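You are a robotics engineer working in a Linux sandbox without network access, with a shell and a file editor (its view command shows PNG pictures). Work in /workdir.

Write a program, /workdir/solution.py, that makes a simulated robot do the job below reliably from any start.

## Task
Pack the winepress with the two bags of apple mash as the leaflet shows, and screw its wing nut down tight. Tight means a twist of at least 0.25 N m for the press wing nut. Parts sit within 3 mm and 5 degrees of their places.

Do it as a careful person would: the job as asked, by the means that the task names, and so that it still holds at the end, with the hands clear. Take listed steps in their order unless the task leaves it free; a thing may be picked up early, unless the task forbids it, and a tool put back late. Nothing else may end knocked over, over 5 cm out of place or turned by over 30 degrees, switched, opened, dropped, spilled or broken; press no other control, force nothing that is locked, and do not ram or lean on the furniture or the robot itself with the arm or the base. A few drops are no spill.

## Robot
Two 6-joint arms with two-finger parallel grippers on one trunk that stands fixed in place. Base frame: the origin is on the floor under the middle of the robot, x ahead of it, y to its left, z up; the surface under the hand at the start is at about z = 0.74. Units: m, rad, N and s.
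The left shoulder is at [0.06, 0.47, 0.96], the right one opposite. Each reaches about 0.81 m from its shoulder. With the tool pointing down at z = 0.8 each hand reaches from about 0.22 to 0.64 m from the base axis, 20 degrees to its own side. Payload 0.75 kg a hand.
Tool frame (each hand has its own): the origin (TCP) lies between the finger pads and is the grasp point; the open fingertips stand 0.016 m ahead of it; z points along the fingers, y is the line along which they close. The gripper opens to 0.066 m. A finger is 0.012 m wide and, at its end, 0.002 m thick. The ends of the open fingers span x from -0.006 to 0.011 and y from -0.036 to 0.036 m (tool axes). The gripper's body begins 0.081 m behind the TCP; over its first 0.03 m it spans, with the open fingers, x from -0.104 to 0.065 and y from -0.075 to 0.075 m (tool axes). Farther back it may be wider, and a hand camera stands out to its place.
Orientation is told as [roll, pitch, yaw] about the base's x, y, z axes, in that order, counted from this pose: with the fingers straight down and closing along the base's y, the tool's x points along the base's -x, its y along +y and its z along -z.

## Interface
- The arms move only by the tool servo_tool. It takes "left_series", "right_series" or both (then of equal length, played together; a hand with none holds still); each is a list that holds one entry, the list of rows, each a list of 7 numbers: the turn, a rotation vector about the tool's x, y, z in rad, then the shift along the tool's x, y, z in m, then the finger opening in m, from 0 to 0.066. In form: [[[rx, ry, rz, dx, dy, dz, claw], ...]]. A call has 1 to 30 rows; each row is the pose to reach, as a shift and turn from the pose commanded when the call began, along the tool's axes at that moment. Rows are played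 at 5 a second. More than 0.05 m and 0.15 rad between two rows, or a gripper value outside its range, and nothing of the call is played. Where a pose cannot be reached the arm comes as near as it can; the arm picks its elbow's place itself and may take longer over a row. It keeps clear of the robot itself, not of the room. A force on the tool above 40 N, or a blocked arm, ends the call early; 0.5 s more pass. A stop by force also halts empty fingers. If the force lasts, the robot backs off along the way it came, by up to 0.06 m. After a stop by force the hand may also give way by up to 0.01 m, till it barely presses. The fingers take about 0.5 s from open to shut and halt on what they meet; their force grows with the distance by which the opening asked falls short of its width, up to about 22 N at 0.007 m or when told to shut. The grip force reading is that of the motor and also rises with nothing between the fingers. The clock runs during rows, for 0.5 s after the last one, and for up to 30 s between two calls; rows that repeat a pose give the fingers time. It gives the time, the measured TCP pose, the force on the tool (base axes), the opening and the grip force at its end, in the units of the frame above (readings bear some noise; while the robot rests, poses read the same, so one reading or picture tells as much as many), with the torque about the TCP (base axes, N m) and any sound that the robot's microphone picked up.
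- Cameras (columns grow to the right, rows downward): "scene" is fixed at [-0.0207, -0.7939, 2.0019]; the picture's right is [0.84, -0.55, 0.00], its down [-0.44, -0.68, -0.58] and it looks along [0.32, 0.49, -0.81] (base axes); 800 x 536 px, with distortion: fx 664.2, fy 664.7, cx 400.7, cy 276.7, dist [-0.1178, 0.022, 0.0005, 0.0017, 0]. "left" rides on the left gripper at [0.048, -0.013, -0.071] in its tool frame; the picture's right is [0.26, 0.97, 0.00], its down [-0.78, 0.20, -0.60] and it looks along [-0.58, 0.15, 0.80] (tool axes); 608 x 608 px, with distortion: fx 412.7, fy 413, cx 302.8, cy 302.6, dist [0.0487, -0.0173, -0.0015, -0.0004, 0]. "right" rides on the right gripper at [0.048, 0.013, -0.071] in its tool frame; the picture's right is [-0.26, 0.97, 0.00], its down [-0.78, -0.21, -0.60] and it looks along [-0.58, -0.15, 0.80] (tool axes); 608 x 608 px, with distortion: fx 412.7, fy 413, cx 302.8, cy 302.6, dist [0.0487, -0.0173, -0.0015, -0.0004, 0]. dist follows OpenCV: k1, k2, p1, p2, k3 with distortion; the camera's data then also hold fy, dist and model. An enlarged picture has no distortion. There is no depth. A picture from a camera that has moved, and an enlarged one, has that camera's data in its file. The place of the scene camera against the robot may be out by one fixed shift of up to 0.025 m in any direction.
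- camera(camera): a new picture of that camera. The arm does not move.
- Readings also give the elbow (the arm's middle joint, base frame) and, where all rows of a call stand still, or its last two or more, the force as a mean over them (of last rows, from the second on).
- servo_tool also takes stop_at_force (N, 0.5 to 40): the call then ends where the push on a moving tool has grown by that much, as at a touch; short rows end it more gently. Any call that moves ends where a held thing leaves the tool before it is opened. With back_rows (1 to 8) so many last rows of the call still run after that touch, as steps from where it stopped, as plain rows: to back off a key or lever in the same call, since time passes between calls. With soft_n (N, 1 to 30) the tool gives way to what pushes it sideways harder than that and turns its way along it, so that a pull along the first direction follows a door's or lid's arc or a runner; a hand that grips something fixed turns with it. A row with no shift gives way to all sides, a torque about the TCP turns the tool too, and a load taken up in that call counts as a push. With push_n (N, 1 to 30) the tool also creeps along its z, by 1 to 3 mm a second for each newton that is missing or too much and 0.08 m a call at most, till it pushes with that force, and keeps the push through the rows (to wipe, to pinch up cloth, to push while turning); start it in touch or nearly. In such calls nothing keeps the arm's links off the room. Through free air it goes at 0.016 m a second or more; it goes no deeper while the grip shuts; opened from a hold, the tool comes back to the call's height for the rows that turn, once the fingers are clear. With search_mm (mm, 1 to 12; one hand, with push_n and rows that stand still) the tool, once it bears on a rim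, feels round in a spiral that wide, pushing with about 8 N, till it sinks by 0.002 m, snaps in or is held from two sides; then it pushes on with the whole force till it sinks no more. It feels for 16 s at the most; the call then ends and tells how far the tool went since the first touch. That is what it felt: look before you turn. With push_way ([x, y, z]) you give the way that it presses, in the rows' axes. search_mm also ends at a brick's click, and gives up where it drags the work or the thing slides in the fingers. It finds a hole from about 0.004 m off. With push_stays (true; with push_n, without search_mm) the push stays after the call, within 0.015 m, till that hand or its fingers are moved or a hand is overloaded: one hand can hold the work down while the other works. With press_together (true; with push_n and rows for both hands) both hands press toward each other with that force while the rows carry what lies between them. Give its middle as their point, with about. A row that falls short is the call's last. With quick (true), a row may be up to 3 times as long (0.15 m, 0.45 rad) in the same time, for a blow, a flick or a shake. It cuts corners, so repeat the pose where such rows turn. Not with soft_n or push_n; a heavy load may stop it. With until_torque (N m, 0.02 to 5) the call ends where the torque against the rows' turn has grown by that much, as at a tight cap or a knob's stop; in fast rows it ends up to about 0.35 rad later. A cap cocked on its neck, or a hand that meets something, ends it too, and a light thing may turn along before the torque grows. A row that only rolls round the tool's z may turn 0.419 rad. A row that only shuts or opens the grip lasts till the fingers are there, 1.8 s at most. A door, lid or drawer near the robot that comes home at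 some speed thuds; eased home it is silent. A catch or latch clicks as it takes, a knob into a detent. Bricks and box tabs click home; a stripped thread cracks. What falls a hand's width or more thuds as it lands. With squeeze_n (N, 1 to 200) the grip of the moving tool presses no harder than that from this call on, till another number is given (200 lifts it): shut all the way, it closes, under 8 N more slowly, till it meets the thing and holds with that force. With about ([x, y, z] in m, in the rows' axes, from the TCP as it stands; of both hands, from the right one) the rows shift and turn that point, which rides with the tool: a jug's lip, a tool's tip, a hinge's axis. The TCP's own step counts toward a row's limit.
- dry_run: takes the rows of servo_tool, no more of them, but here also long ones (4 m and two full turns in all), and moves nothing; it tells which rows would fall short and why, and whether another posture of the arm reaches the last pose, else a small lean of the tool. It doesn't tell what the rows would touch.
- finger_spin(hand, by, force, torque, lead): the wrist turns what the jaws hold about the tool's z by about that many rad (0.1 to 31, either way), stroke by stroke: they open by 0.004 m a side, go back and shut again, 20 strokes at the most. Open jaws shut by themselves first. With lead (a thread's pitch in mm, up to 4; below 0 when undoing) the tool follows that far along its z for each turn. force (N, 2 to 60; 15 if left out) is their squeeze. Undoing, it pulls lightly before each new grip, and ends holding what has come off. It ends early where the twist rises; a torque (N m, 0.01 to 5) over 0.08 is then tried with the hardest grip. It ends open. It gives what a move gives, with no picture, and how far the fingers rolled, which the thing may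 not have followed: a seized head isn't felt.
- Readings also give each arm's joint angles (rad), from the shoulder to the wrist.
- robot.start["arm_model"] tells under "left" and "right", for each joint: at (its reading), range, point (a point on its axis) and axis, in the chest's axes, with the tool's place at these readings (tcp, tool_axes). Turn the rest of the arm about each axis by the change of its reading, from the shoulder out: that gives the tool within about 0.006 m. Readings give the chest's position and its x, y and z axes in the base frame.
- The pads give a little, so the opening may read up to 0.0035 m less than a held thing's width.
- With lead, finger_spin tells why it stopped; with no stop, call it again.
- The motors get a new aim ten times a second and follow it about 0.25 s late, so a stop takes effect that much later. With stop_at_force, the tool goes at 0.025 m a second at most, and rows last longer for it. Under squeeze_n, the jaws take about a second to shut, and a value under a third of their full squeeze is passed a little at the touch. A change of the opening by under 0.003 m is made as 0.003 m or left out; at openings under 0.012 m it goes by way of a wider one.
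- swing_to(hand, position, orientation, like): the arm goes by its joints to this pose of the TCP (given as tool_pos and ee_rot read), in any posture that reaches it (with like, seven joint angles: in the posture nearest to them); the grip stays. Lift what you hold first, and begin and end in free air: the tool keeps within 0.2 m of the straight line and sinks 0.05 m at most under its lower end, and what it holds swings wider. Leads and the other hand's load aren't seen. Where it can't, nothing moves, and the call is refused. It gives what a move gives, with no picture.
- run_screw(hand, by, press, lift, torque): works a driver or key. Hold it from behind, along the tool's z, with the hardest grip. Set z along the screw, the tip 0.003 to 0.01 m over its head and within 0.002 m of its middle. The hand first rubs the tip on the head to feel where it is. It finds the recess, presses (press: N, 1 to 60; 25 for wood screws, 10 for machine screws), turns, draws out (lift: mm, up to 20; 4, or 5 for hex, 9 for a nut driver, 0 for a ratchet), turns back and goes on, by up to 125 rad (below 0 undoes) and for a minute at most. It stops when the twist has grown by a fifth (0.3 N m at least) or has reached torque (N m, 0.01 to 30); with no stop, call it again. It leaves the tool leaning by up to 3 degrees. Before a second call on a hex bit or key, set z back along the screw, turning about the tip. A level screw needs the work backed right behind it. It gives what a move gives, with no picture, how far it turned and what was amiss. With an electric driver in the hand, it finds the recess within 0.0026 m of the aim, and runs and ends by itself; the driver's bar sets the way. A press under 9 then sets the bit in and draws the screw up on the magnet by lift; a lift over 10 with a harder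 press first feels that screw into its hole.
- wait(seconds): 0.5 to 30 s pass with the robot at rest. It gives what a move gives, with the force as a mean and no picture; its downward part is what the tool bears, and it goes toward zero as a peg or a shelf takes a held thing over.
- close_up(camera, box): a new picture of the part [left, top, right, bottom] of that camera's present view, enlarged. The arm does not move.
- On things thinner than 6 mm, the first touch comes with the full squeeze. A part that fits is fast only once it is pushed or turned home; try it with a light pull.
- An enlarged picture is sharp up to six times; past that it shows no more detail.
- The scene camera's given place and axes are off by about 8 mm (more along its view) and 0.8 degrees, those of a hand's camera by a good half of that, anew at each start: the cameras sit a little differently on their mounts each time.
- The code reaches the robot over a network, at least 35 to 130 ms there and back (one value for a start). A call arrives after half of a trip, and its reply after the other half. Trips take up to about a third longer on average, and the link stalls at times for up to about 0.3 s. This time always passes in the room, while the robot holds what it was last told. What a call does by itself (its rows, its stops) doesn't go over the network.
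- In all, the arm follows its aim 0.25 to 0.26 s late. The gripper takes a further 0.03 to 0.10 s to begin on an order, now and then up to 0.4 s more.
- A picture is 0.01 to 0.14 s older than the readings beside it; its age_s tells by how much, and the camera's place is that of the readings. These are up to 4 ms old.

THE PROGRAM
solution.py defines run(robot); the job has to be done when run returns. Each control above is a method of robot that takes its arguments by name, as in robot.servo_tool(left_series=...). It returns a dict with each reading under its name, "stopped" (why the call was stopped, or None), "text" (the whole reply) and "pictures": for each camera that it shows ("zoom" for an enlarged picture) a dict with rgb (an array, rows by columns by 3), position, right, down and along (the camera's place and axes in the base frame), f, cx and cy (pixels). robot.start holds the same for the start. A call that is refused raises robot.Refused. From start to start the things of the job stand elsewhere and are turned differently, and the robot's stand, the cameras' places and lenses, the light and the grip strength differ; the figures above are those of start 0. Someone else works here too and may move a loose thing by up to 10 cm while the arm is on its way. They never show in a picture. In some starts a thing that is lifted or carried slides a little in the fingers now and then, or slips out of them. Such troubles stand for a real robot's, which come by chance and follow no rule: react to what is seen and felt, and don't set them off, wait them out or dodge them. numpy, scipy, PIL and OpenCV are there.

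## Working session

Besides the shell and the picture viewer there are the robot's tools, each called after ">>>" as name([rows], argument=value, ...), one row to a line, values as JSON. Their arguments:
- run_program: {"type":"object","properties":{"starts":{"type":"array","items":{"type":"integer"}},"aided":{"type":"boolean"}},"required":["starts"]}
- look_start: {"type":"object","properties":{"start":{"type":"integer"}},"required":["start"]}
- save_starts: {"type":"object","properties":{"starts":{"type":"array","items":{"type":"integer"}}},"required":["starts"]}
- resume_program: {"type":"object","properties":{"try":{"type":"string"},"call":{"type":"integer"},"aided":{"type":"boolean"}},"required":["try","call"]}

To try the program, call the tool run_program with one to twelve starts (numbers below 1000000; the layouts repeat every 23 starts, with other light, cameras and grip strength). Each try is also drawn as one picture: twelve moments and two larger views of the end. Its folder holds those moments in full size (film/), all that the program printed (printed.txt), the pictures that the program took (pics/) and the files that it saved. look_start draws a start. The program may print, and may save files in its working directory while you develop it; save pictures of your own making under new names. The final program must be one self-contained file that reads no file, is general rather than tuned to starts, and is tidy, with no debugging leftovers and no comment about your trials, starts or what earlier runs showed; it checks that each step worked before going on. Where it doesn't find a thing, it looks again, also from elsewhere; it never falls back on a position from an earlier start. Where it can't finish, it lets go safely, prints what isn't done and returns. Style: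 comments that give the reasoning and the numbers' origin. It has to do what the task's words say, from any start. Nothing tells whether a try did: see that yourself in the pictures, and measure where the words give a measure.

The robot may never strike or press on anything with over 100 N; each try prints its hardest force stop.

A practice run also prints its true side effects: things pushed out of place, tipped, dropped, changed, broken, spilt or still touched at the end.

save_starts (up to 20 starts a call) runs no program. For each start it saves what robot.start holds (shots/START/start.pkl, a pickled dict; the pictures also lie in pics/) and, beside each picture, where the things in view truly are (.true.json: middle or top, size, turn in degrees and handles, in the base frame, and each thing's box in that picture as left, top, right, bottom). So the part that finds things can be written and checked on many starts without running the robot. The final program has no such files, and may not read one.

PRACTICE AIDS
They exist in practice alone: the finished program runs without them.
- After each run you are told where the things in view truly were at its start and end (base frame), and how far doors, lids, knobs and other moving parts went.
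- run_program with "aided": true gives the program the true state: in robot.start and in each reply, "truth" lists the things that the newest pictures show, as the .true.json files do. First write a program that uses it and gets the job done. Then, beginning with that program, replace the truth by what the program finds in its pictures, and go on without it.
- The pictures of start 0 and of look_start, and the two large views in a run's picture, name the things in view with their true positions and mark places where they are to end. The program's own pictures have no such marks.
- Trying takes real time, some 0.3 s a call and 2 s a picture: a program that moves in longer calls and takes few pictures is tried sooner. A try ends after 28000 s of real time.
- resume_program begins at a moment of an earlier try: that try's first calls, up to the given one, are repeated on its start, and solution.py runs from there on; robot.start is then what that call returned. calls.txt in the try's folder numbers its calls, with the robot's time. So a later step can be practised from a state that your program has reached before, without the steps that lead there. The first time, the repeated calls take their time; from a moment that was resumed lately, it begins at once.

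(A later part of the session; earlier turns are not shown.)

```bash
cd /workdir; cat src/55_kinds.py src/60_room.py src/65_plan.py
```

```text
# ---------------------------------------------------------------- how each part is held and where it goes

PAD = np.array([3.7, 0, 8]) * MM    # middle of the fingertips' gripping faces, in the tool's axes
DOWN = np.diag([-1.0, 1.0, -1.0])   # the tool's axes when it points down and closes along y


LEANS = np.r_[0, 10, -10, np.arange(20, 181, 8), -np.arange(20, 180, 8)]
ALONG_X, ALONG_Y, ALONG_Z = about(2, np.pi / 2), np.eye(3), about(0, np.pi / 2)     # ways for the fingers to close


class Kind:
    """A sort of part. `sites` are the places to pinch it: point and width in mm, way of closing
    and a cost; `spare` ones serve only when it has fallen over. At each site the hand may lean
    about the closing line, which clears the spindle and lengthens the reach, and face either way.
    `way` leads into the part's place: (outwards, upwards) in mm. `period` is the turn after which
    it looks alike; one that is `two_faced` also does so upside down. `rests` are the attitudes in
    which it may be set down on the table."""

    def __init__(self, name, shape, count, period, sites=(), spare=(), way=(), rough=0.3 * MM, two_faced=False, rests=(np.eye(3),)):
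        self.name, self.shape, self.count, self.period, self.rough = name, shape, count, period, rough
        self.two_faced, self.rests = two_faced, rests
        self.way, rows = np.array(way) * MM, []
        for index, (point, width, axes, cost) in enumerate([*sites, *spare]):
            # Tipping the closing line as well makes the part turn as it is gripped: a last resort.
            for roll in (0,) if cost else (0, 14, -14, 25, -25, 34, -34):
                for lean in LEANS[abs(LEANS) <= 60] if roll else LEANS:
                    for flip in (0, np.pi):
                        rot = axes @ about(0, roll * DEG) @ about(1, lean * DEG) @ DOWN @ about(2, flip)
                        rows.append((pose((point + abs(roll) / 8 * UP) * MM, rot) @ pose(-PAD), axes[:, 1] * np.cos(flip),
                                     (width + abs(roll) / 4) * MM, cost + (4 + abs(roll) / 5 if roll else 0),
                                     index < len(sites) and abs(lean) <= 60, roll == 0))
        if rows:
            self.grasps, self.normals, self.widths, self.costs, self.usual, self.true = map(np.array, zip(*rows))


def bag_site(along, height):
    back = np.sqrt(53 ** 2 - max(abs(along) - 5, 0) ** 2)
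    return ((9 + back) / 2, along, height), back - 9, ALONG_X, abs(along) / 20 + abs(height - 50) / 20


def stave_site(angle, height, cost, thickness=9.9):
    return about(2, angle) @ (57.3 + thickness / 2, 0, height), thickness, about(2, angle) @ ALONG_X, cost


BAGS = Kind("bag", BAG, 2, 2 * np.pi, [bag_site(y, z) for y in (0, 16, -16, 21, -21) for z in (50, 56)],
            [bag_site(y, z) for y in (0, 21, -21) for z in (14, 34)], [(14, 40), (7, 5), (0, 3)], rough=0.9 * MM, two_faced=True)
# The fingers take a stave's top, where they stay above the bag and the outer one bears on the hoop.
BASKETS = Kind("basket half", BASKET, 2, 2 * np.pi, [stave_site(a, 86, round(abs(a) - 0.19, 1) * 1.5) for a in STAVES[1:-1]],
               [stave_site(a, 8, 1 + abs(a), 7.7) for a in STAVES] + [stave_site(a, z, 2, 7.7) for a in STAVES[::7] for z in (42, 52)],
               [(9, 95), (9, 20), (0, 3)])
PINS = Kind("pin", PIN, 2, np.pi, [((0, 0, 13), 8, ALONG_Y, 0), ((0, 0, 12), 32, ALONG_X, 0.3)],
            [((0, y, 9), 32, ALONG_X, 1) for y in (5, -5)], [(0, 42), (0, 27)], rests=about(0, np.array([90, -90]) * DEG))
BOARDS = Kind("board", BOARD, 2, 2 * np.pi, [((28.3, y, 24.5), 17.7, ALONG_X, abs(y) / 25) for y in (0, 12, -12, 22, -22)],
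              [((32, 0, 6), 46, ALONG_X, 1)] + [((x, y, 7), 14, ALONG_Z, 1) for x, y in ((48, 0), (10, 26), (10, -26))],
              [(14, 30), (0, 17), (0, 3)])
BLOCKS = Kind("block", BLOCK, 4, np.pi, [((x, 0, 14), 24, ALONG_Y, (x / 22) ** 2) for x in (0, 14, -14, 22, -22, 33, -33)],
              [((x, y, 11), 22, ALONG_Z, 0.5) for x in (22, -22, 32, -32) for y in (2, -2)], [(8, 25), (0, 3)], two_faced=True)
NUTS = Kind("wing nut", NUT, 1, np.pi, [((0, 0, 22), 31.2, about(2, a * DEG), abs(a) / 30) for a in (0, 15, -15, 30, -30)],
            [((x, 0, 22), 10.8, ALONG_Y, 3) for x in (42, -42)], [(0, 28), (0, 11)])
HOLDERS = Kind("pin holder", HOLDER, 1, np.pi)
KINDS = (BASKETS, BAGS, HOLDERS, BOARDS, NUTS, BLOCKS, PINS)      # the bulkiest first


class Thing(Body):
    """A loose part; `place` is the place in the press that it has been put to, if any."""

    def __init__(self, kind, at):
        super().__init__(kind.shape, at, rough=kind.rough)
        self.kind, self.place, self.resting, self.times_put = kind, None, False, 0

    @property
    def middle(self):
        return apply(self.pose, self.shape.middle)

    @property
    def upright(self):
        return self.pose[2, 2] > np.cos(12 * DEG)


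class Place:
    """Where a part belongs: a frame whose x points away from the spindle, and the turns about
    its z at which the part is right."""

    def __init__(self, kind, frame, turns=(0,)):
        self.kind, self.frame, self.turns = kind, frame, np.array(turns, float)

    def target(self, turned_by, out=0.0, up=0.0):
        return self.frame @ flat(out, 0, up, turned_by)

    def nearest_turn(self, at):
        return self.turns[abs(wrap(self.turns - yaw_of(inv(self.frame) @ at))).argmin()]

    def miss(self, at):
        """How far a part at this pose is from the place, as a share of the 3 mm and 5 degrees allowed.
        The nut needs no such check: the spindle centres it."""
        target, middle = self.target(self.nearest_turn(at)), self.kind.shape.middle
        turned_by = norm(turn_of((inv(target) @ at)[:3, :3]))
        return (self.kind is not NUTS) * max(norm(apply(at, middle) - apply(target, middle)) / (3 * MM), turned_by / (5 * DEG))


def leaflet_steps(press):
    """The places, step by step as the leaflet has them. The heights are those of the parts piled
    up: platform 64, bags 68, boards 30, blocks 22; the baskets stand on the tray's floor."""
    def pair(kind, out, height, angle=0.0, turns=(0,)):
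        return [Place(kind, press @ flat(yaw=angle + half) @ flat(out * MM, 0, height * MM), turns) for half in (0, np.pi)]

    across = (np.pi / 2, -np.pi / 2)
    return [pair(BAGS, 0, 64), pair(BASKETS, 0, 56), pair(PINS, SOCKET[1], 146, np.pi / 2, across), pair(BOARDS, 0, 132),
            pair(BLOCKS, 28, 162, np.pi / 2, across), pair(BLOCKS, 28, 184, 0, across),
            [Place(NUTS, press @ flat(z=217 * MM), np.arange(24) * 15 * DEG)]]


# ---------------------------------------------------------------- keeping clear

WIDE = 16 * MM                      # berth on the way from one spot to another
SNUG = 1.2 * MM                     # least gap beside a finger that pictures guide
LEVERS = np.array([0.5, 0.5, 0.35, 0.15, 0.2, 0.08])    # roughly how far the hand goes for each joint's radian


def to_segment(points, a, b):
    along = b - a
    share = ((points - a) * along).sum(-1, keepdims=True) / ((along * along).sum(-1, keepdims=True) + 1e-12)
    return norm(points - a - np.clip(share, 0, 1) * along)


def carry(tools, points):
    return (points @ np.swapaxes(tools[:, :3, :3], 1, 2) + tools[:, None, :3, 3]).astype(np.float32)


def gaps_to(points, bodies, far):
    """For points [pose, point, xyz]: each pose's least distance from the bodies, up to `far`."""
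    gap, centres = np.full(points.shape[:2], far), points.mean(1)
    spans = norm(points - centres[:, None]).max(1)
    for body in bodies:
        shape = body.shape
        close = np.flatnonzero(norm(centres - apply(body.pose, shape.middle)) < spans + shape.radius + far)
        local = (points[close] - body.pose[:3, 3].astype(np.float32)) @ body.pose[:3, :3].astype(np.float32)
        rows, columns = np.nonzero((abs(local - shape.middle) < shape.half + far).all(2))
        for part in (slice(k, k + 8000) for k in range(0, len(rows), 8000)):
            cells = close[rows[part]], columns[part]
            gap[cells] = np.minimum(gap[cells], shape.distance(local[rows[part], columns[part]]))
    return gap.min(1)


class Room:
    """Everything that one arm must not touch: bodies, the table, the walls and the robot itself."""

    def __init__(self, arm, bodies, area):
        self.arm, self.bodies, self.area = arm, bodies, area

    def gaps(self, points, bodies, far):
        x, y, z = np.moveaxis(points, -1, 0)
        # Walls stand behind and to the left of the table; the robot's plinth is 0.09 higher than it.
        room = np.minimum.reduce([z - TABLE, self.area[1] - x, np.maximum(self.area[3] + 0.02 - y, 0.2 - x),
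                                  np.maximum(z - TABLE - 0.09, x - 0.2)])
        return np.minimum(room.min(1), gaps_to(points, bodies, far))

    def clearance(self, q, opening, grip=None, shape=None, between_fingers=(), fine=True, far=WIDE + 2 * MM):
        """The least gap for each posture. The hand's body and the arm, which pictures don't guide,
        count as fatter than they are. `shape` rides in the hand at the pose `grip`."""
        arm, spacing = self.arm, (4 if fine else 9) * MM
        elbow, wrist, tools = forward(q + arm.errors[:6])
        elbow, wrist, tools = apply(arm.base, elbow), apply(arm.base, wrist), arm.base @ tools
        points = [part[side].cloud(step_size) + (0, side * opening / 2, 0) for side in (1, -1)
                  for part, step_size in ((FINGER_TIPS, spacing), (FINGERS, 2 * spacing))]
        if shape is not None:
            points.append(apply(grip, shape.cloud(9 * MM)))
        limbs = np.stack([*np.linspace(elbow, wrist, 9), wrist + 0.04 * tools[:, :3, 2]], 1)
        everything = self.bodies + list(between_fingers)
        fingers = carry(tools, np.vstack(points))
        gap = [self.gaps(fingers, self.bodies, far), np.where(gaps_to(fingers, between_fingers, MM) > 0, far, -far),
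               self.gaps(carry(tools, arm.palm.cloud(14 * MM)), everything, far + 6 * MM) - 6 * MM,
               self.gaps(limbs.astype(np.float32), everything, far + 0.042) - 0.042]
        hand = carry(tools, np.vstack([arm.palm.cloud(30 * MM), *(p[::6] for p in points)]))
        shoulder = arm.base[:3, 3]
        for a, b, radius in ((shoulder - 0.2 * UP, shoulder, 0.09), (shoulder, elbow[:, None], 0.05)):
            gap.append(to_segment(hand, a, b).min(1) - radius)
        # The housing behind the hand swings close to the forearm; that gap is known well.
        housing = carry(tools, arm.palm.pieces[2])
        gap.append(np.where(to_segment(housing, elbow[:, None], wrist[:, None]).min(1) > 0.036, far, -far))
        return np.min(gap, 0)

    def waypoints(self, ends, count, chance):
        """Postures near either end or on the way between: the hand raised, drawn aside and turned.
        Most of them keep upright what is upright at the ends."""
        share = np.clip(chance.uniform(-0.8, 1.8, (count, 1)), 0, 1)
        q, ups = ends[0] + share * (ends[1] - ends[0]), self.arm.tool(ends)[:, 2, :3]
        tools = self.arm.tool(q)
        up = np.einsum("nij,nj->ni", tools[:, :3, :3], unit(ups[0] + share * (ups[1] - ups[0])))
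        shifts = chance.normal(0, 0.4, (count, 3)) + 0.7 * UP - 0.3 * tools[:, :3, 2]
        shifts[::4, 2] = 0                      # for a way out from under something
        shifts *= 0.02 + 0.26 * chance.random((count, 1)) ** 2
        swings = chance.normal(0, 1.5, (count, 3)) * norm(shifts)[:, None] * (chance.random((count, 3)) ** 3 + UP)
        rots = (Rotation.from_rotvec(swings) * Rotation.from_rotvec(np.cross(up, UP))).as_matrix() @ tools[:, :3, :3]
        others = self.arm.joints(pose(tools[:, :3, 3] + shifts, rots))
        return others[reachable(others) & (abs(others - q).max(1) < 1.3)]

    def route(self, goal, berth=WIDE):
        """Straight legs in joint space from the arm's present goal to another. A load is carried
        level and no higher than need be."""
        arm, ends, chance = self.arm, np.array([self.arm.goal, goal]), np.random.default_rng(0)
        load = (arm.grip, arm.load.shape) if arm.load else (None, None)
        opening, end_tools = arm.width if arm.load else arm.opening, arm.tool(ends)
        end_gaps = self.clearance(ends, opening, *load, fine=False, far=berth)
        end_gaps = np.minimum(end_gaps - MM, 0.6 * end_gaps)

        def clear(q):
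            # Near either end the gap need only grow from what it is there. Elsewhere empty
            # fingers stay above the tallest loose part, wherever that may have been put.
            tools = arm.tool(q)
            away = norm(tools[:, None, :3, 3] - end_tools[:, :3, 3]) + 0.06 * norm(norm(tools[:, None, :3, :3] - end_tools[:, :3, :3]))
            floor = np.minimum((end_tools[:, 2, 3] - 0.004 + 0.3 * away).min(1), TABLE + 0.12)
            good = tools[:, 2, 3] > (TABLE if arm.load else floor)
            need = np.minimum((end_gaps + 0.12 * away).min(1), berth)
            for part in np.array_split(np.flatnonzero(good), good.sum() // 64 + 1) if good.any() else ():
                good[part] = self.clearance(q[part], opening, *load, fine=False, far=berth + 2 * MM) >= need[part]
            return good

        @lru_cache(None)
        def snag(a, b):
            """A posture on the leg between two nodes that is not clear, if there is one."""
            for spacing in (0.15, 0.025):
                leg = between(nodes[[a, b]], spacing)
                hits = leg[~clear(leg)]
                if len(hits):
                    return hits[len(hits) // 2]

        for count in (100, 250, 400, 400):
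            nodes = self.waypoints(ends, count, chance)
            nodes = np.vstack([ends, nodes[clear(nodes)]])
            cost = norm((nodes[:, None] - nodes) * LEVERS)
            if arm.load:
                halfway = arm.tool((nodes[:, None] + nodes) / 2)
                tilt = norm(halfway[..., 2, :3] - end_tools[:, 2, :3].mean(0))
                cost *= 1 + (tilt / (15 * DEG)) ** 2 + (halfway[..., 2, 3] - TABLE) / 0.1
            cost += 0.03
            snag.cache_clear()
            # A leg is checked only once the best way uses it. A snag also counts against the legs near it.
            for _ in range(count // 2):
                before, stops = dijkstra(cost, indices=0, return_predecessors=True)[1], [1]
                while stops[0] > 0:
                    stops.insert(0, before[stops[0]])
                if stops[0] < 0:
                    break
                leg = next((leg for leg in zip(stops, stops[1:]) if snag(*leg) is not None), None)
                if leg is None:
                    return nodes[stops[1:]]
                miss = to_segment(snag(*leg) * LEVERS, nodes[:, None] * LEVERS, nodes * LEVERS)
                cost += 0.3 * np.exp(-(miss / 0.03) ** 2)
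                cost[leg] = np.inf
            berth *= 1 if count < 400 else 0.6
        raise Trouble(f"no clear way for the {arm.name} arm")


# ---------------------------------------------------------------- choosing grasps

LOOK = 70 * MM                      # the hand looks at a part from this far back along its fingers
LIFT = 18 * MM
ROOMY, NARROW = 14 * MM, 5 * MM     # how much wider than a part the fingers open, with and without room


def backed(tools, by):
    return tools @ flat(z=-by)


def strain(arm, tools, reserve=0.0):
    """What it costs the arm to take up all of these poses [pose, grasp]: nothing well inside its
    range, more with a nearly straight elbow or wrist, where friction tells most, and inf beyond."""
    q = arm.joints(np.array(tools))
    cost = (np.maximum(1.1 - q[..., 2], 0) / 0.4) ** 2 + (np.maximum(0.6 - q[..., 4], 0) / 0.35) ** 2
    cost += (np.maximum(0.8 - q[..., 2], 0) / 0.12) ** 2
    cost += (np.maximum(abs(q[..., 5]) - 2.6, 0) / 0.3) ** 2 + (np.maximum(q[..., 4] - 1.8, 0) / 0.3) ** 2
    steady = abs(np.diff(q, axis=0)).max(-1).max(0) < 1.5
    return np.where(reachable(q, reserve).all(0) & steady, cost.max(0), np.inf)


def tightness(gap):
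    return np.inf if gap < 0 else 4 * max(1 - gap / (5 * MM), 0) ** 2 + 6 * (gap < SNUG)


def lift_of(kind):
    return LIFT + (24 * MM if kind is PINS else 0)      # a pin's prongs have to leave their holes


def leaning(tools, most):
    """What it costs that the hand leans: its camera then sees less, and the part pivots sooner."""
    lean = np.arccos(np.clip(-tools[..., 2, 2], -1, 1))
    return np.where(lean < most, 0.7 * (lean / (40 * DEG)) ** 2, np.inf)


def pick_strain(arm, kind, tools):
    return strain(arm, [backed(tools, LOOK), tools, shifted(tools, lift_of(kind) * UP)]) + leaning(tools, 90 * DEG)


def place_strain(arm, place, turned_by, grasps, reserve=0.0):
    tools = [place.target(turned_by, out, up) @ grasps for out, up in (*place.kind.way, (0, 0))]
    twists = (15 * DEG, 30 * DEG, 45 * DEG) if place.kind is NUTS else ()       # to start its thread
    tools += [place.target(turned_by - twist) @ grasps for twist in twists]
    return strain(arm, tools + [backed(tools[-1], LOOK)], reserve) + leaning(tools[0], (62 + 12 * reserve) * DEG)


def reach_gap(room, kind, at, grasp, opening):
    """The least gap as open fingers go to or come from a part at this pose."""
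    q = room.arm.joints(np.array([backed(at @ grasp, by) for by in (0, 0.012, 0.03, 0.05, LOOK)]))
    return room.clearance(q, min(opening, WIDE_OPEN), between_fingers=[Body(kind.shape, at)], far=6 * MM).min()


def place_gap(room, place, turned_by, grasp, width):
    kind = place.kind
    tools = np.array([place.target(turned_by, out, up) @ grasp for out, up in (*kind.way, (0, 0))])
    gap = room.clearance(between(room.arm.joints(tools), 0.04), width, far=6 * MM).min()
    return gap if gap < -2 * MM else min(gap, reach_gap(room, kind, place.target(turned_by), grasp, width + NARROW))


def cheapest(offers, surcharge, tries=150):
    """The (cost, offer) with the least sum of its known cost and a surcharge that is slow to work out."""
    best = np.inf, None
    for cost, *offer in sorted(offers, key=lambda o: o[0])[:tries]:
        if cost >= best[0]:
            break
        best = min(best, (cost + surcharge(*offer), offer), key=lambda b: b[0])
    return best


class Planner:
    """Weighs the ways of bringing one of some things to one of some places."""

    def __init__(self, bench, things, places):
        self.bench, self.things, self.places, self.kind = bench, things, places, places[0].kind
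        self.place_cost, self.pick_cost = lru_cache(None)(self.place_cost), lru_cache(None)(self.pick_cost)
        # For each arm and grasp that can serve a place: (cost, arm, grasp's number, place, turn).
        self.endings, self.meant = [], None
        for arm in bench.arms:
            for place in places:
                for turned_by in place.turns:
                    costs = self.kind.costs + place_strain(arm, place, turned_by, self.kind.grasps)
                    self.endings += [(costs[k], arm, k, place, turned_by) for k in np.flatnonzero((costs < np.inf) & self.kind.true)]

    def place_cost(self, arm, k, place, turned_by):
        room = self.bench.room(arm, [t for t in self.things if t.place is place or t is arm.load])
        return tightness(place_gap(room, place, turned_by, self.kind.grasps[k], self.kind.widths[k]))

    def pick_cost(self, arm, k, thing):
        room, kind = self.bench.room(arm, [thing]), self.kind
        return tightness(reach_gap(room, kind, thing.pose, kind.grasps[k], kind.widths[k] + NARROW + 2 * MM))

    def pick(self, patient):
        """(arm, grasp's number, thing): for one move if that is cheap, else for the first of two,
        between which the part is set down nearer to the press or changes hands. The part and its
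        place are chosen so that the next part can still reach the other place."""
        kind = self.kind
        strains = {(arm, thing): np.where(kind.usual | (not thing.upright), pick_strain(arm, kind, thing.pose @ kind.grasps), np.inf)
                   for arm in self.bench.arms for thing in self.things}

        def surcharge(arm, k, thing, place, turned_by):
            cost = self.place_cost(arm, k, place, turned_by)
            return cost if cost == np.inf else cost + self.pick_cost(arm, k, thing)

        taken = {thing.place for thing in self.things}
        moves = {(thing, place): cheapest([(cost + 0.5 * strains[arm, thing][k], arm, k, thing, place, turned_by)
                                           for cost, arm, k, to, turned_by in self.endings if to is place], surcharge, tries=250)
                 for thing in self.things for place in self.places if thing.place is place or place not in taken and not thing.place}
        cheap = {pair: cost for pair, (cost, _) in moves.items() if cost < (np.inf if patient else 12)}
        if cheap:
            pair = min(cheap, key=lambda pair: 1.1 * cheap[pair] + min([20] + [cheap[p] for p in cheap if not {*p} & {*pair}]))
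            self.meant = pair[1]
            return moves[pair][1][:3]
        resting = np.min([leaning(pose(rot=rest) @ kind.grasps, 70 * DEG) for rest in kind.rests], 0).clip(0, 5)
        offers = [(kind.costs[k] + resting[k] + 0.5 * costs[k], arm, k, thing)
                  for (arm, thing), costs in strains.items() for k in np.flatnonzero(costs < np.inf)]
        return cheapest(offers, self.pick_cost, tries=600)[1]

    def place(self, arm):
        """(place, turn) for the part as it now lies in the hand, or None."""
        grasp, room = inv(arm.grip), self.bench.room(arm, [arm.load])
        taken = {thing.place for thing in self.things if thing is not arm.load}
        offers = [(place_strain(arm, place, turned_by, grasp[None], 0.6)[0] + 5 * (place is not self.meant), place, turned_by)
                  for place in self.places if place not in taken for turned_by in place.turns]
        return cheapest(offers, lambda place, turned_by: tightness(place_gap(room, place, turned_by, grasp, arm.width) + 2 * MM))[1]

    def free_spots(self, arm, attitude):
        """Poses on the table, with their costs, at which this hand can set its load down in that attitude."""
        kind, area = self.kind, self.bench.area
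        x, y, yaw = (v.ravel() for v in np.meshgrid(np.arange(area[0] + 0.04, 0.66, 0.02), np.arange(-0.45, 0.45, 0.02),
                                                    np.arange(24) * 15 * DEG))
        # Where the fingertips reach lower than the part, it is let go that much above the table.
        tips = np.vstack([apply(tip.pose, tip.shape.corners) for tip in arm.fingers(inv(arm.grip), FINGER_TIPS, width=arm.width + ROOMY)])
        foot = np.r_[(attitude @ kind.shape.middle)[:2], min((kind.shape.corners @ attitude[2]).min(), (tips @ attitude[2]).min() - 3 * MM)]
        poses = pose(np.c_[x, y, np.full(x.size, TABLE)], about(2, yaw)) @ pose(-foot, attitude)
        costs = pick_strain(arm, kind, poses @ inv(arm.grip))
        costs += 2 * norm(poses[:, :2, 3] - arm.load.pose[:2, 3]) + 3 * norm(poses[:, :2, 3] - self.bench.press.pose[:2, 3])
        poses, costs = poses[costs < np.inf], costs[costs < np.inf]
        for points in (kind.shape.cloud(30 * MM)[::4], kind.shape.cloud(14 * MM)):
            spread = carry(poses, points)
            free = (spread[..., 0].min(1) > area[0] + 0.02) & (gaps_to(spread, self.bench.bodies([arm.load]), 0.012) > 0.01)
            poses, costs = poses[free], costs[free]
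        # There has to be room above too: under the dish a part would fit, but not the hand.
        roomy = norm(carry(poses, kind.shape.middle[None])[:, 0, :2] - self.bench.press.pose[:2, 3]) > 0.13
        return poses[roomy], costs[roomy]

    def stopover(self, arm, attitude):
        """A free spot where the held part can be set down and taken up again for its place. Failing
        that, the one most easily reached, from where it can be moved on once more; or None."""
        kind, room, (poses, down) = self.kind, self.bench.room(arm), self.free_spots(arm, attitude)

        @lru_cache(None)
        def set_down(n):
            return tightness(reach_gap(room, kind, poses[n], inv(arm.grip), arm.width + ROOMY))

        def surcharge(n, taker, k):
            if set_down(n) == np.inf:
                return np.inf
            opening = kind.widths[k] + ROOMY
            return set_down(n) + tightness(reach_gap(self.bench.room(taker, [arm.load]), kind, poses[n], kind.grasps[k], opening))

        onward, served = [], 0
        for cost, taker, k, place, turned_by in sorted(self.endings, key=lambda ending: ending[0]):
            if served == 20 or attitude[2, 2] > 0.9 and not kind.usual[k] or not len(poses):
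                continue
            costs = cost + down + pick_strain(taker, kind, poses @ kind.grasps[k])
            if (costs < np.inf).any() and self.place_cost(taker, k, place, turned_by) < np.inf:
                costs += self.place_cost(taker, k, place, turned_by)
                onward += [(costs[n], n, taker, k) for n in np.argsort(costs)[:120:4] if costs[n] < np.inf]
                served += 1
        nearer = [(down[n], n) for n in np.argsort(down)[::7]]
        offer = cheapest(onward, surcharge, tries=400)[1] or cheapest(nearer, set_down, tries=400)[1]
        return offer and poses[offer[0]]

    def meeting(self, giver):
        """(pose in mid-air, grasp's number) for the other hand to take the part over, or None.
        Best is a grasp with which it can go on to a place; else one with which it can stand it up."""
        kind, taker, chance = self.kind, self.bench.other(giver), np.random.default_rng(0)
        spots = chance.uniform((0.24, -0.12, TABLE + 0.16), (0.5, 0.12, TABLE + 0.5), (12000, 3))
        given = pose(spots, Rotation.from_quat(chance.normal(size=(len(spots), 4))).as_matrix())
        giving = strain(giver, [given, backed(given, LOOK)]) + 5 * (spots[:, 2] - TABLE)
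        given, giving = given[giving < np.inf], giving[giving < np.inf]
        poses, onward = given @ giver.grip, np.where(kind.usual & kind.true, kind.costs + 12, np.inf)
        for cost, arm, k, place, turned_by in sorted(self.endings, key=lambda ending: ending[0])[:300]:
            if arm is taker and kind.usual[k]:
                onward[k] = min(onward[k], cost + self.place_cost(arm, k, place, turned_by))
        onward += leaning(kind.grasps, 90 * DEG)

        def surcharge(n, k):
            cost = 0
            for arm, grasp, width, other, tool in ((taker, kind.grasps[k], kind.widths[k], giver, given[n]),
                                                   (giver, inv(giver.grip), giver.width, taker, poses[n] @ kind.grasps[k])):
                hand = other.bodies(other.joints(tool), kind.widths[k] if other is taker else None)
                room = Room(arm, self.bench.bodies([giver.load]) + hand, self.bench.area)
                cost += 2 * tightness(reach_gap(room, kind, poses[n], grasp, width + NARROW + 2 * MM) - MM)
            return cost

        offers = []
        for k in np.flatnonzero(onward < np.inf):
            taken = poses @ kind.grasps[k]
            costs = onward[k] + giving + strain(taker, [backed(taken, LOOK), taken])
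            offers += [(costs[n], n, k) for n in np.argsort(costs)[:9:4] if costs[n] < np.inf]
        offer = cheapest(offers, surcharge, tries=600)[1]
        return offer and (poses[offer[0]], offer[1])
```

```bash
cd /workdir; cat src/70_bench.py
```

```text
# ---------------------------------------------------------------- knowing where everything is

def spread_of(across, up, tilt, yaw):
    return np.array([across * MM, across * MM, up * MM, tilt * DEG, tilt * DEG, yaw * DEG])


class Bench:
    """The work top as the program knows it. The press, where the scene camera first sees it, fixes
    the frame; each arm is then calibrated against the press."""

    def __init__(self, robot):
        self.robot, self.arms = robot, [Arm(robot, name) for name in ("left", "right")]
        self.scene = Node(stated_pose(robot.start["pictures"]["scene"]))
        self.fixtures, self.things, self.chance = [], [], np.random.default_rng(0)
        self.mishaps = []               # spots at which something was lost sight of

    def other(self, arm):
        return self.arms[arm is self.arms[0]]

    def bodies(self, without=()):
        return self.fixtures + [thing for thing in self.things if thing not in without]

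    def room(self, arm, without=(), alone=True):
        return Room(arm, self.bodies([*without, arm.load]) + ([] if alone else self.other(arm).bodies()), self.area)

    # -- moving about

    def travel(self, arm, goal, berth=WIDE):
        arm.fix = np.eye(4)
        for q in self.room(arm, alone=False).route(goal, berth):
            arm.follow([q], 0.35 if arm.load else 0.8)

    def park(self, arm):
        if abs(arm.goal - arm.parked).max() > 0.1:
            self.travel(arm, arm.parked)

    def viewpoints(self, arm, spot, distances, berth):
        """Clear postures in which the hand's camera sees a spot, above the fingers in its picture."""
        count, chance = 1500, self.chance
        away = unit(chance.normal(0, 0.6, (count, 3)) + UP + unit(arm.base[:3, 3] - spot) * 0.6)
        right = unit(np.cross(away, chance.normal(size=(count, 3))))
        cameras = pose(spot + away * chance.uniform(*distances, (count, 1)),
                       np.stack([right, np.cross(right, away), -away], -1) @ about(0, -14 * DEG))
        tools = cameras @ inv(arm.mount)
        q = arm.joints(tools)[(strain(arm, [tools, tools]) < 0.5) & (tools[:, 2, 2] < -0.4)][:120]
        return q[self.room(arm, alone=False).clearance(q, arm.opening, fine=False, far=berth + MM) > berth] if len(q) else q

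    # -- pictures

    def overview(self, sharp=False):
        """The scene camera's view; a sharp one is pieced together from four enlarged quarters."""
        whole = self.robot.camera(camera="scene")["pictures"]["scene"]
        height, width = whole["rgb"].shape[:2]
        boxes = [[int(v) for v in (x * width, y * height, (x + 0.51) * width, (y + 0.51) * height)]
                 for x in (0, 0.49) for y in (0, 0.49)] if sharp else []
        view = stitched(whole, [self.robot.close_up(camera="scene", box=box)["pictures"]["zoom"] for box in boxes], self.scene)
        view.blockers = [body for arm in self.arms for body in arm.bodies()]
        view.gain = view.focal * MM / (self.scene.pose[2, 3] - TABLE) * 0.8
        return view

    def look(self, arm, spot):
        """The hand camera's view, from where the arm's model puts it."""
        view = View(self.robot.camera(camera=arm.name)["pictures"][arm.name], Node(arm.tool() @ arm.mount))
        view.riders, view.blockers = arm.fingers(inv(arm.mount)), self.other(arm).bodies()
        view.gain = view.focal * MM / max(norm(spot - view.camera.pose[:3, 3]), 0.09)
        return view

    def refit(self, views, spot, across, thing=None):
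        """Fit the loose parts near a spot to the hand's views. The arm's own error is taken up by
        the parts, so that they are right as seen from this hand."""
        near = [t for t in self.things if t is thing or not t.place and norm(t.middle - spot) < 0.16]
        for t in near:
            t.expect(t.pose, spread_of(across, 1.3, 0.5, across) if t.upright and not self.held(t) else spread_of(*[across] * 4))
        every = fit(views, self.bodies(), (2 * across, across, 2))
        for t in near:
            count, share = support(every, t)
            t.expect(t.pose if count > 25 and share > 0.55 else t.guess)
        return every

    def locate(self, thing, views, across):
        count, share = support(self.refit(views, thing.middle, across, thing), thing)
        if count < 25 or share < 0.55:
            self.lose(thing)
            raise Trouble(f"the {thing.kind.name} is not where it was")

    def view_of_press(self, arm, doubtful=None):
        """The hand's view, its camera corrected against the press. The arm's model is good to about
        0.6 mm at the fingertips. The parts in the press may have been nudged, so they are fitted too."""
        arm.fix = np.eye(4)
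        view = self.look(arm, arm.tool()[:3, 3])
        view.camera.expect(view.camera.pose, spread_of(0.7, 0.7, 0.25, 0.25), pose(apply(arm.tool(), PAD)))
        seated = [t for t in self.things if t.place and t.resting and t is not doubtful]
        for t in seated:
            t.expect(t.pose, spread_of(1.2, 0.05, 0.05, 1))
        others = [Body(t.shape, arm.tool() @ arm.grip if t is arm.load else t.pose) for t in self.things if t not in seated]
        every = fit([view], self.fixtures + seated + others, (5, 2))
        for t in seated:
            count, share = support(every, t)
            t.expect(t.pose if count > 60 and share > 0.7 else t.guess)
        arm.fix = view.camera.pose @ inv(view.camera.guess)
        view.camera.expect(view.camera.pose)
        return view

    def see_load(self, arm, view):
        """Find how the held part lies in the hand. The pads fix it across the closing line, but it
        may slide along them and pivot. One picture tells its distance poorly, so it is expected
        where it was gripped, until it has plainly moved from there."""
        tool, load = arm.tool(), arm.load
        hiders = [Body(body.shape, body.pose) for body in self.bodies([load])]

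        def tried(start, slack, reaches):
            body = Body(load.shape, tool @ arm.gripped, rough=load.rough)
            body.expect(body.pose, np.array([slack * MM, 0.5 * MM, slack * MM, DEG, 1.5 * slack * DEG, 2 * DEG]), tool @ pose(PAD))
            body.pose = tool @ start
            count, share = support(fit([view], [body] + hiders, reaches), body)
            return share * min(count / 20, 1), inv(tool) @ body.pose

        share, grip = tried(arm.grip, 1.5, (4, 1.5))
        if share < arm.grip_seen - 0.1 or offset(load.shape, grip, arm.gripped) > 3 * MM:
            pivots = [pose(PAD) @ pose(rot=about(1, angle * DEG)) @ pose(-PAD) @ arm.grip for angle in (0, 10, -10)]
            other = max((tried(start, 5, (10, 5, 1.5)) for start in pivots), key=lambda result: result[0])
            if other[0] > max(share - 0.03, 0.5):
                share, grip = other
                arm.gripped = grip
        if share > 0.5:
            arm.grip, arm.grip_seen = grip, share
        load.expect(tool @ arm.grip)
        return share > 0.5

    def inspect(self, thing, views):
        """Fit a part that has been put in: once level on its seat, which gives the sharper answer,
        and once free. It rests on its seat unless the free fit matches clearly better."""
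        seated = flat(*thing.middle[:2], thing.place.frame[2, 3], yaw_of(thing.pose)) @ pose(-thing.shape.middle * (1, 1, 0))
        results = []
        for at, spread, bonus in ((seated, spread_of(3, 0.1, 0.1, 3), 0.1), (thing.pose, spread_of(3, 3, 3, 3), 0)):
            thing.expect(at, spread)
            results.append((support(fit(views, self.bodies(), (7, 3, 1.5)), thing)[1] + bonus, bonus > 0, thing.pose))
        share, level, at = max(results, key=lambda result: result[0])
        thing.expect(at)
        thing.resting = level
        if share < 0.6:
            self.lose(thing)
        return share >= 0.6

    def undisturbed(self):
        """Whether the scene camera shows no bare table where a loose part should lie."""
        view = self.overview()
        green = colour_chances(view.rgb)[..., GREEN]
        for thing in (t for t in self.things if not t.place and t.kind is not PINS):
            pixels = view.project(apply(thing.pose, thing.shape.cloud(9 * MM)))
            pixels = pixels[view.inside(pixels)]
            pixels = pixels[trace([thing] + view.hiders, self.scene.pose[:3, 3], view.rays(pixels))[1] == 0].round().astype(int)
            if len(pixels) > 10 and green[pixels[:, 1], pixels[:, 0]].mean() > 0.55:
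                return False
        return True

    # -- when something is not where it was

    def missing(self, kind):
        return kind.count - sum(thing.kind is kind for thing in self.things)

    def held(self, thing):
        return any(arm.load is thing for arm in self.arms)

    def lose(self, thing):
        if self.held(thing):
            return
        self.things.remove(thing)
        self.mishaps.append(thing.middle)
        for pin in [t for t in self.things if thing.kind is HOLDERS and t.kind is PINS and norm(t.middle - thing.middle) < 0.05]:
            self.things.remove(pin)

    def survey(self):
        """Strike out the loose parts that the scene camera no longer shows, then look for all that
        is missing: where it was last seen, where the scene camera hints, and all round the press."""
        for arm in self.arms:
            self.park(arm)
        view, ring = self.overview(sharp=True), [about(2, angle) @ (0.15, 0, 0) for angle in np.arange(6) * 60 * DEG]
        for thing in [t for t in self.things if not t.place and t.kind is not PINS]:
            trial = Body(thing.shape, thing.pose, spread_of(5, 1, 1, 4), thing.rough)
            count, share = support(fit([view], [trial] + [Body(b.shape, b.pose) for b in self.bodies([thing])], (8, 4)), trial)
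            if count > 12 and share < 0.6:
                self.lose(thing)
        evidence, seen = Evidence(view, self.bodies(), self.area), []
        top = apply(self.press.pose, (0, 0, 0.13))
        hints = [spot for kind in filter(self.missing, KINDS) for spot in evidence.leads(kind.shape)]
        below = [np.r_[spot[:2], TABLE + 0.02] for spot in self.mishaps]
        shaken = any(norm((spot - top)[:2]) < 0.16 and spot[2] > TABLE + 0.06 for spot in self.mishaps)
        for spot in [top] * shaken + hints[:1] + below + hints[1:] + [top, *apply(self.press.pose, ring)]:
            if (spot is top and shaken or any(map(self.missing, KINDS))) and all(norm(spot - other) > 0.05 for other in seen):
                self.examine(spot)
                seen.append(spot)
        self.mishaps = []

    def look_round(self, spot):
        """Up to three views of a spot, from sides that differ as much as may be."""
        arm, options = max(((arm, self.viewpoints(arm, spot, (0.24, 0.34), 0.04)) for arm in self.arms),
                           key=lambda offer: len(offer[1]) - 100 * norm(offer[0].base[:3, 3] - spot))
        self.park(self.other(arm))
        views, sides = [], unit((arm.tool(options) @ arm.mount)[:, :3, 3] - spot) if len(options) else []
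        for _ in range(min(len(options), 3)):
            used = [unit(view.camera.pose[:3, 3] - spot) for view in views]
            self.travel(arm, options[(np.minimum(norm(sides[:, None] - used).min(1), 0.7) if used else sides[:, 2]).argmax()])
            views.append(self.look(arm, spot))
        return views

    def examine(self, spot):
        """Add the missing parts that lie near a spot, and check those that have been put in."""
        views = self.look_round(spot)
        if views:
            self.refit(views, spot, 5)
            self.add_missing(views, spot)
            every = fit(views, self.bodies(), (2,))
            for thing in [t for t in self.things if t.place and norm(t.middle - spot) < 0.1 and support(every, t)[0] > 100]:
                self.inspect(thing, views)
            self.add_missing(views, spot)

    def add_missing(self, views, spot):
        for kind in KINDS:
            for _ in range(self.missing(kind)):
                thing = self.make_out(kind, views, spot)
                if thing is None:
                    break
                self.things.append(thing)
                for place in self.vacancies(kind):
                    if offset(kind.shape, thing.pose, place.target(place.nearest_turn(thing.pose))) < 12 * MM:
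                        thing.place = place
                        self.inspect(thing, views)
                        break

    def vacancies(self, kind):
        return [p for places in self.steps for p in places if p.kind is kind and not any(t.place is p for t in self.things)]

    def make_out(self, kind, views, spot):
        """The part of this kind that the views show near a spot, lying in any attitude, or None."""
        shape, hiders = kind.shape, [Body(body.shape, body.pose) for body in self.bodies()]
        evidences = [Evidence(view, hiders, self.area) for view in views]
        usual = [place.target(place.turns[0]) for place in self.vacancies(kind)]
        usual += [t.pose @ hole for t in self.things for hole in HOLES if t.kind is HOLDERS and kind is PINS]
        flips = [pose(shape.middle, about(axis, np.pi)) @ pose(-shape.middle) for axis in range(3)]

        def tried(at):
            thing = Thing(kind, at)
            thing.expect(at, spread_of(6, 6, 8, 8), pose(thing.middle))
            count, share = support(fit(views, [thing] + hiders, (9, 4, 2)), thing)
            points = apply(thing.pose, shape.cloud(shape.radius / 9))[None].astype(np.float32)
            sound = (gaps_to(points[0, :, None], hiders, MM) < -4 * MM).mean() < 0.2
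            stray = sum(evidence.cover(shape, points)[0] for evidence in evidences) / (len(views) * shape.radius ** 2)
            return count * (share - 0.55) * (sound and stray > 0.05), thing

        results = [tried(at) for at in tumbled(shape, evidences, spot, self.chance) + usual if norm(at[:3, 3] - spot) < 0.25]
        if not results:
            return None
        best = max(results, key=lambda result: result[0])
        merit, thing = max([best] + [tried(best[1].pose @ flip) for flip in flips], key=lambda result: result[0])
        at = thing.pose @ flips[0] if kind.two_faced and thing.pose[2, 2] < 0 else thing.pose
        middle = apply(at, shape.middle)
        if at[2, 2] > np.cos(5 * DEG) and abs(at[2, 3] - TABLE) < 8 * MM:
            at = pose(middle, about(2, yaw_of(at))) @ pose(-shape.middle)
        thing.expect(at)
        return thing if merit > 10 else None

    # -- at the start

    def set_up(self):
        for arm in self.arms:
            arm.anchor()
            arm.follow([arm.parked])
        view = self.overview(sharp=True)
        self.area = table_area(view)
        self.find_fixtures(view)
        self.steps = leaflet_steps(self.press.pose)
        self.find_parts(view)
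        for arm in self.arms:
            self.see_fingers(arm)
            self.calibrate(arm)
            self.park(arm)

    def find_fixtures(self, view):
        evidence = Evidence(view, [], self.area)
        found = evidence.matches(PRESS, tries=3)
        if not found or found[0][0] < 0.3:
            raise Trouble("the press is not in sight")
        # Its three feet fit in three ways; the spout and the rib tell which is right.
        options = [Body(PRESS, found[0][1] @ flat(yaw=yaw), spread_of(8, 0.01, 0.01, 8), 0.3 * MM) for yaw in (0, 120 * DEG, -120 * DEG)]
        self.press = max(options, key=lambda body: np.prod(support(fit([view], [body], (12, 6, 4)), body)))
        self.press.expect(self.press.pose)
        evidence.account_for([self.press])
        self.fixtures = [self.press] + [Body(LEAFLET, at) for _, at in evidence.matches(LEAFLET, tries=3)[:1]]

    def find_parts(self, view):
        """The parts that stand upright on the table. The surest go first, and what they account
        for is no longer mistaken for a piece of their neighbours in the second round."""
        for least in (0.45, 0.3):
            evidence, found = Evidence(view, self.bodies(), self.area), []
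            hiders = [Body(body.shape, body.pose) for body in self.bodies()]
            for kind in filter(self.missing, KINDS[:-1]):
                shape = FULL_HOLDER if kind is HOLDERS else kind.shape
                for score, at in evidence.matches(shape, kind.period)[:kind.count + 3]:
                    body = Body(shape, at, spread_of(5, 0.01, 0.01, 6), kind.rough)
                    count, share = support(fit([view], [body] + hiders, (8, 4)), body)
                    found += [(score * share, kind, body.pose)] if share > 0.7 and count > 12 else []
            for merit, kind, at in sorted(found, key=lambda match: -match[0] * match[1].shape.radius ** 0.5):
                points = apply(at, kind.shape.cloud(9 * MM))[:, None].astype(np.float32)
                if merit > least and self.missing(kind) and (gaps_to(points, self.bodies(), MM) < 0).mean() < 0.1:
                    self.things.append(Thing(kind, at))
        self.things += [Thing(PINS, thing.pose @ hole) for thing in self.things if thing.kind is HOLDERS for hole in HOLES]

    def see_fingers(self, arm):
        """Where the camera sits on the hand, from how it sees the fingertips at two openings."""
        for opening in (0.024, WIDE_OPEN):
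            arm.set_fingers(opening)
            view = self.look(arm, arm.tool()[:3, 3])
            tool = arm.tool()
            tips = arm.fingers(tool, FINGER_TIPS, rough=0.3 * MM)
            view.riders, view.blockers = [], arm.fingers(tool, FINGER_ROOTS)
            results = []
            for depth in (0, 8 * MM, -8 * MM):
                view.camera.expect(tool @ arm.mount @ flat(z=depth), spread_of(7, 7, 0.7, 0.7))
                _, share = support(fit([view], tips, (14, 8, 4, 1.5)), *tips)
                results.append((share, inv(tool) @ view.camera.pose, view.camera.information))
            share, mount, information = max(results, key=lambda result: result[0])
            if share > 0.7:
                arm.sightings.append((None, mount, information))
                arm.calibrate()

    def calibrate(self, arm):
        """Look at the press from postures that differ as much as may be. Until the first looks
        have told otherwise, the hand may be 6 degrees and several centimetres from its readings."""
        postures = []
        for _ in range(14):
            rough = len(postures) < 2
            berth = (0.09, 0.06, 0.04)[min(len(postures), 2)]
            spot = apply(self.press.pose, (0, 0, 0.07))
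            options = self.viewpoints(arm, spot, (0.3, 0.45) if rough else (0.22, 0.4), berth)
            novelty = norm((options[:, None] - np.array(postures or [arm.goal])) * (2, 2, 2, 1, 1, 0.3)).min(1)
            self.travel(arm, options[novelty.argmax() if postures else novelty.argsort()[self.chance.integers(5)]], berth)
            view = self.look(arm, spot)
            view.camera.expect(view.camera.pose, spread_of(*((30, 30, 6, 6) if rough else (10, 10, 2, 2))))
            align(view, self.bodies(), (14 if rough else 5) * DEG, (10 if rough else 3) * DEG)
            view.blockers += [Body(thing.shape, thing.pose) for thing in self.things]
            count, share = support(fit([view], self.fixtures, (25, 12, 5, 2)), self.press)
            if count > 100 and share > 0.55:
                arm.sightings.append((arm.q, view.camera.pose, view.camera.information))
                arm.calibrate()
                postures.append(arm.q)
                if len(postures) == 7:
                    return
        raise Trouble(f"the {arm.name} hand's camera does not make out the press")
```

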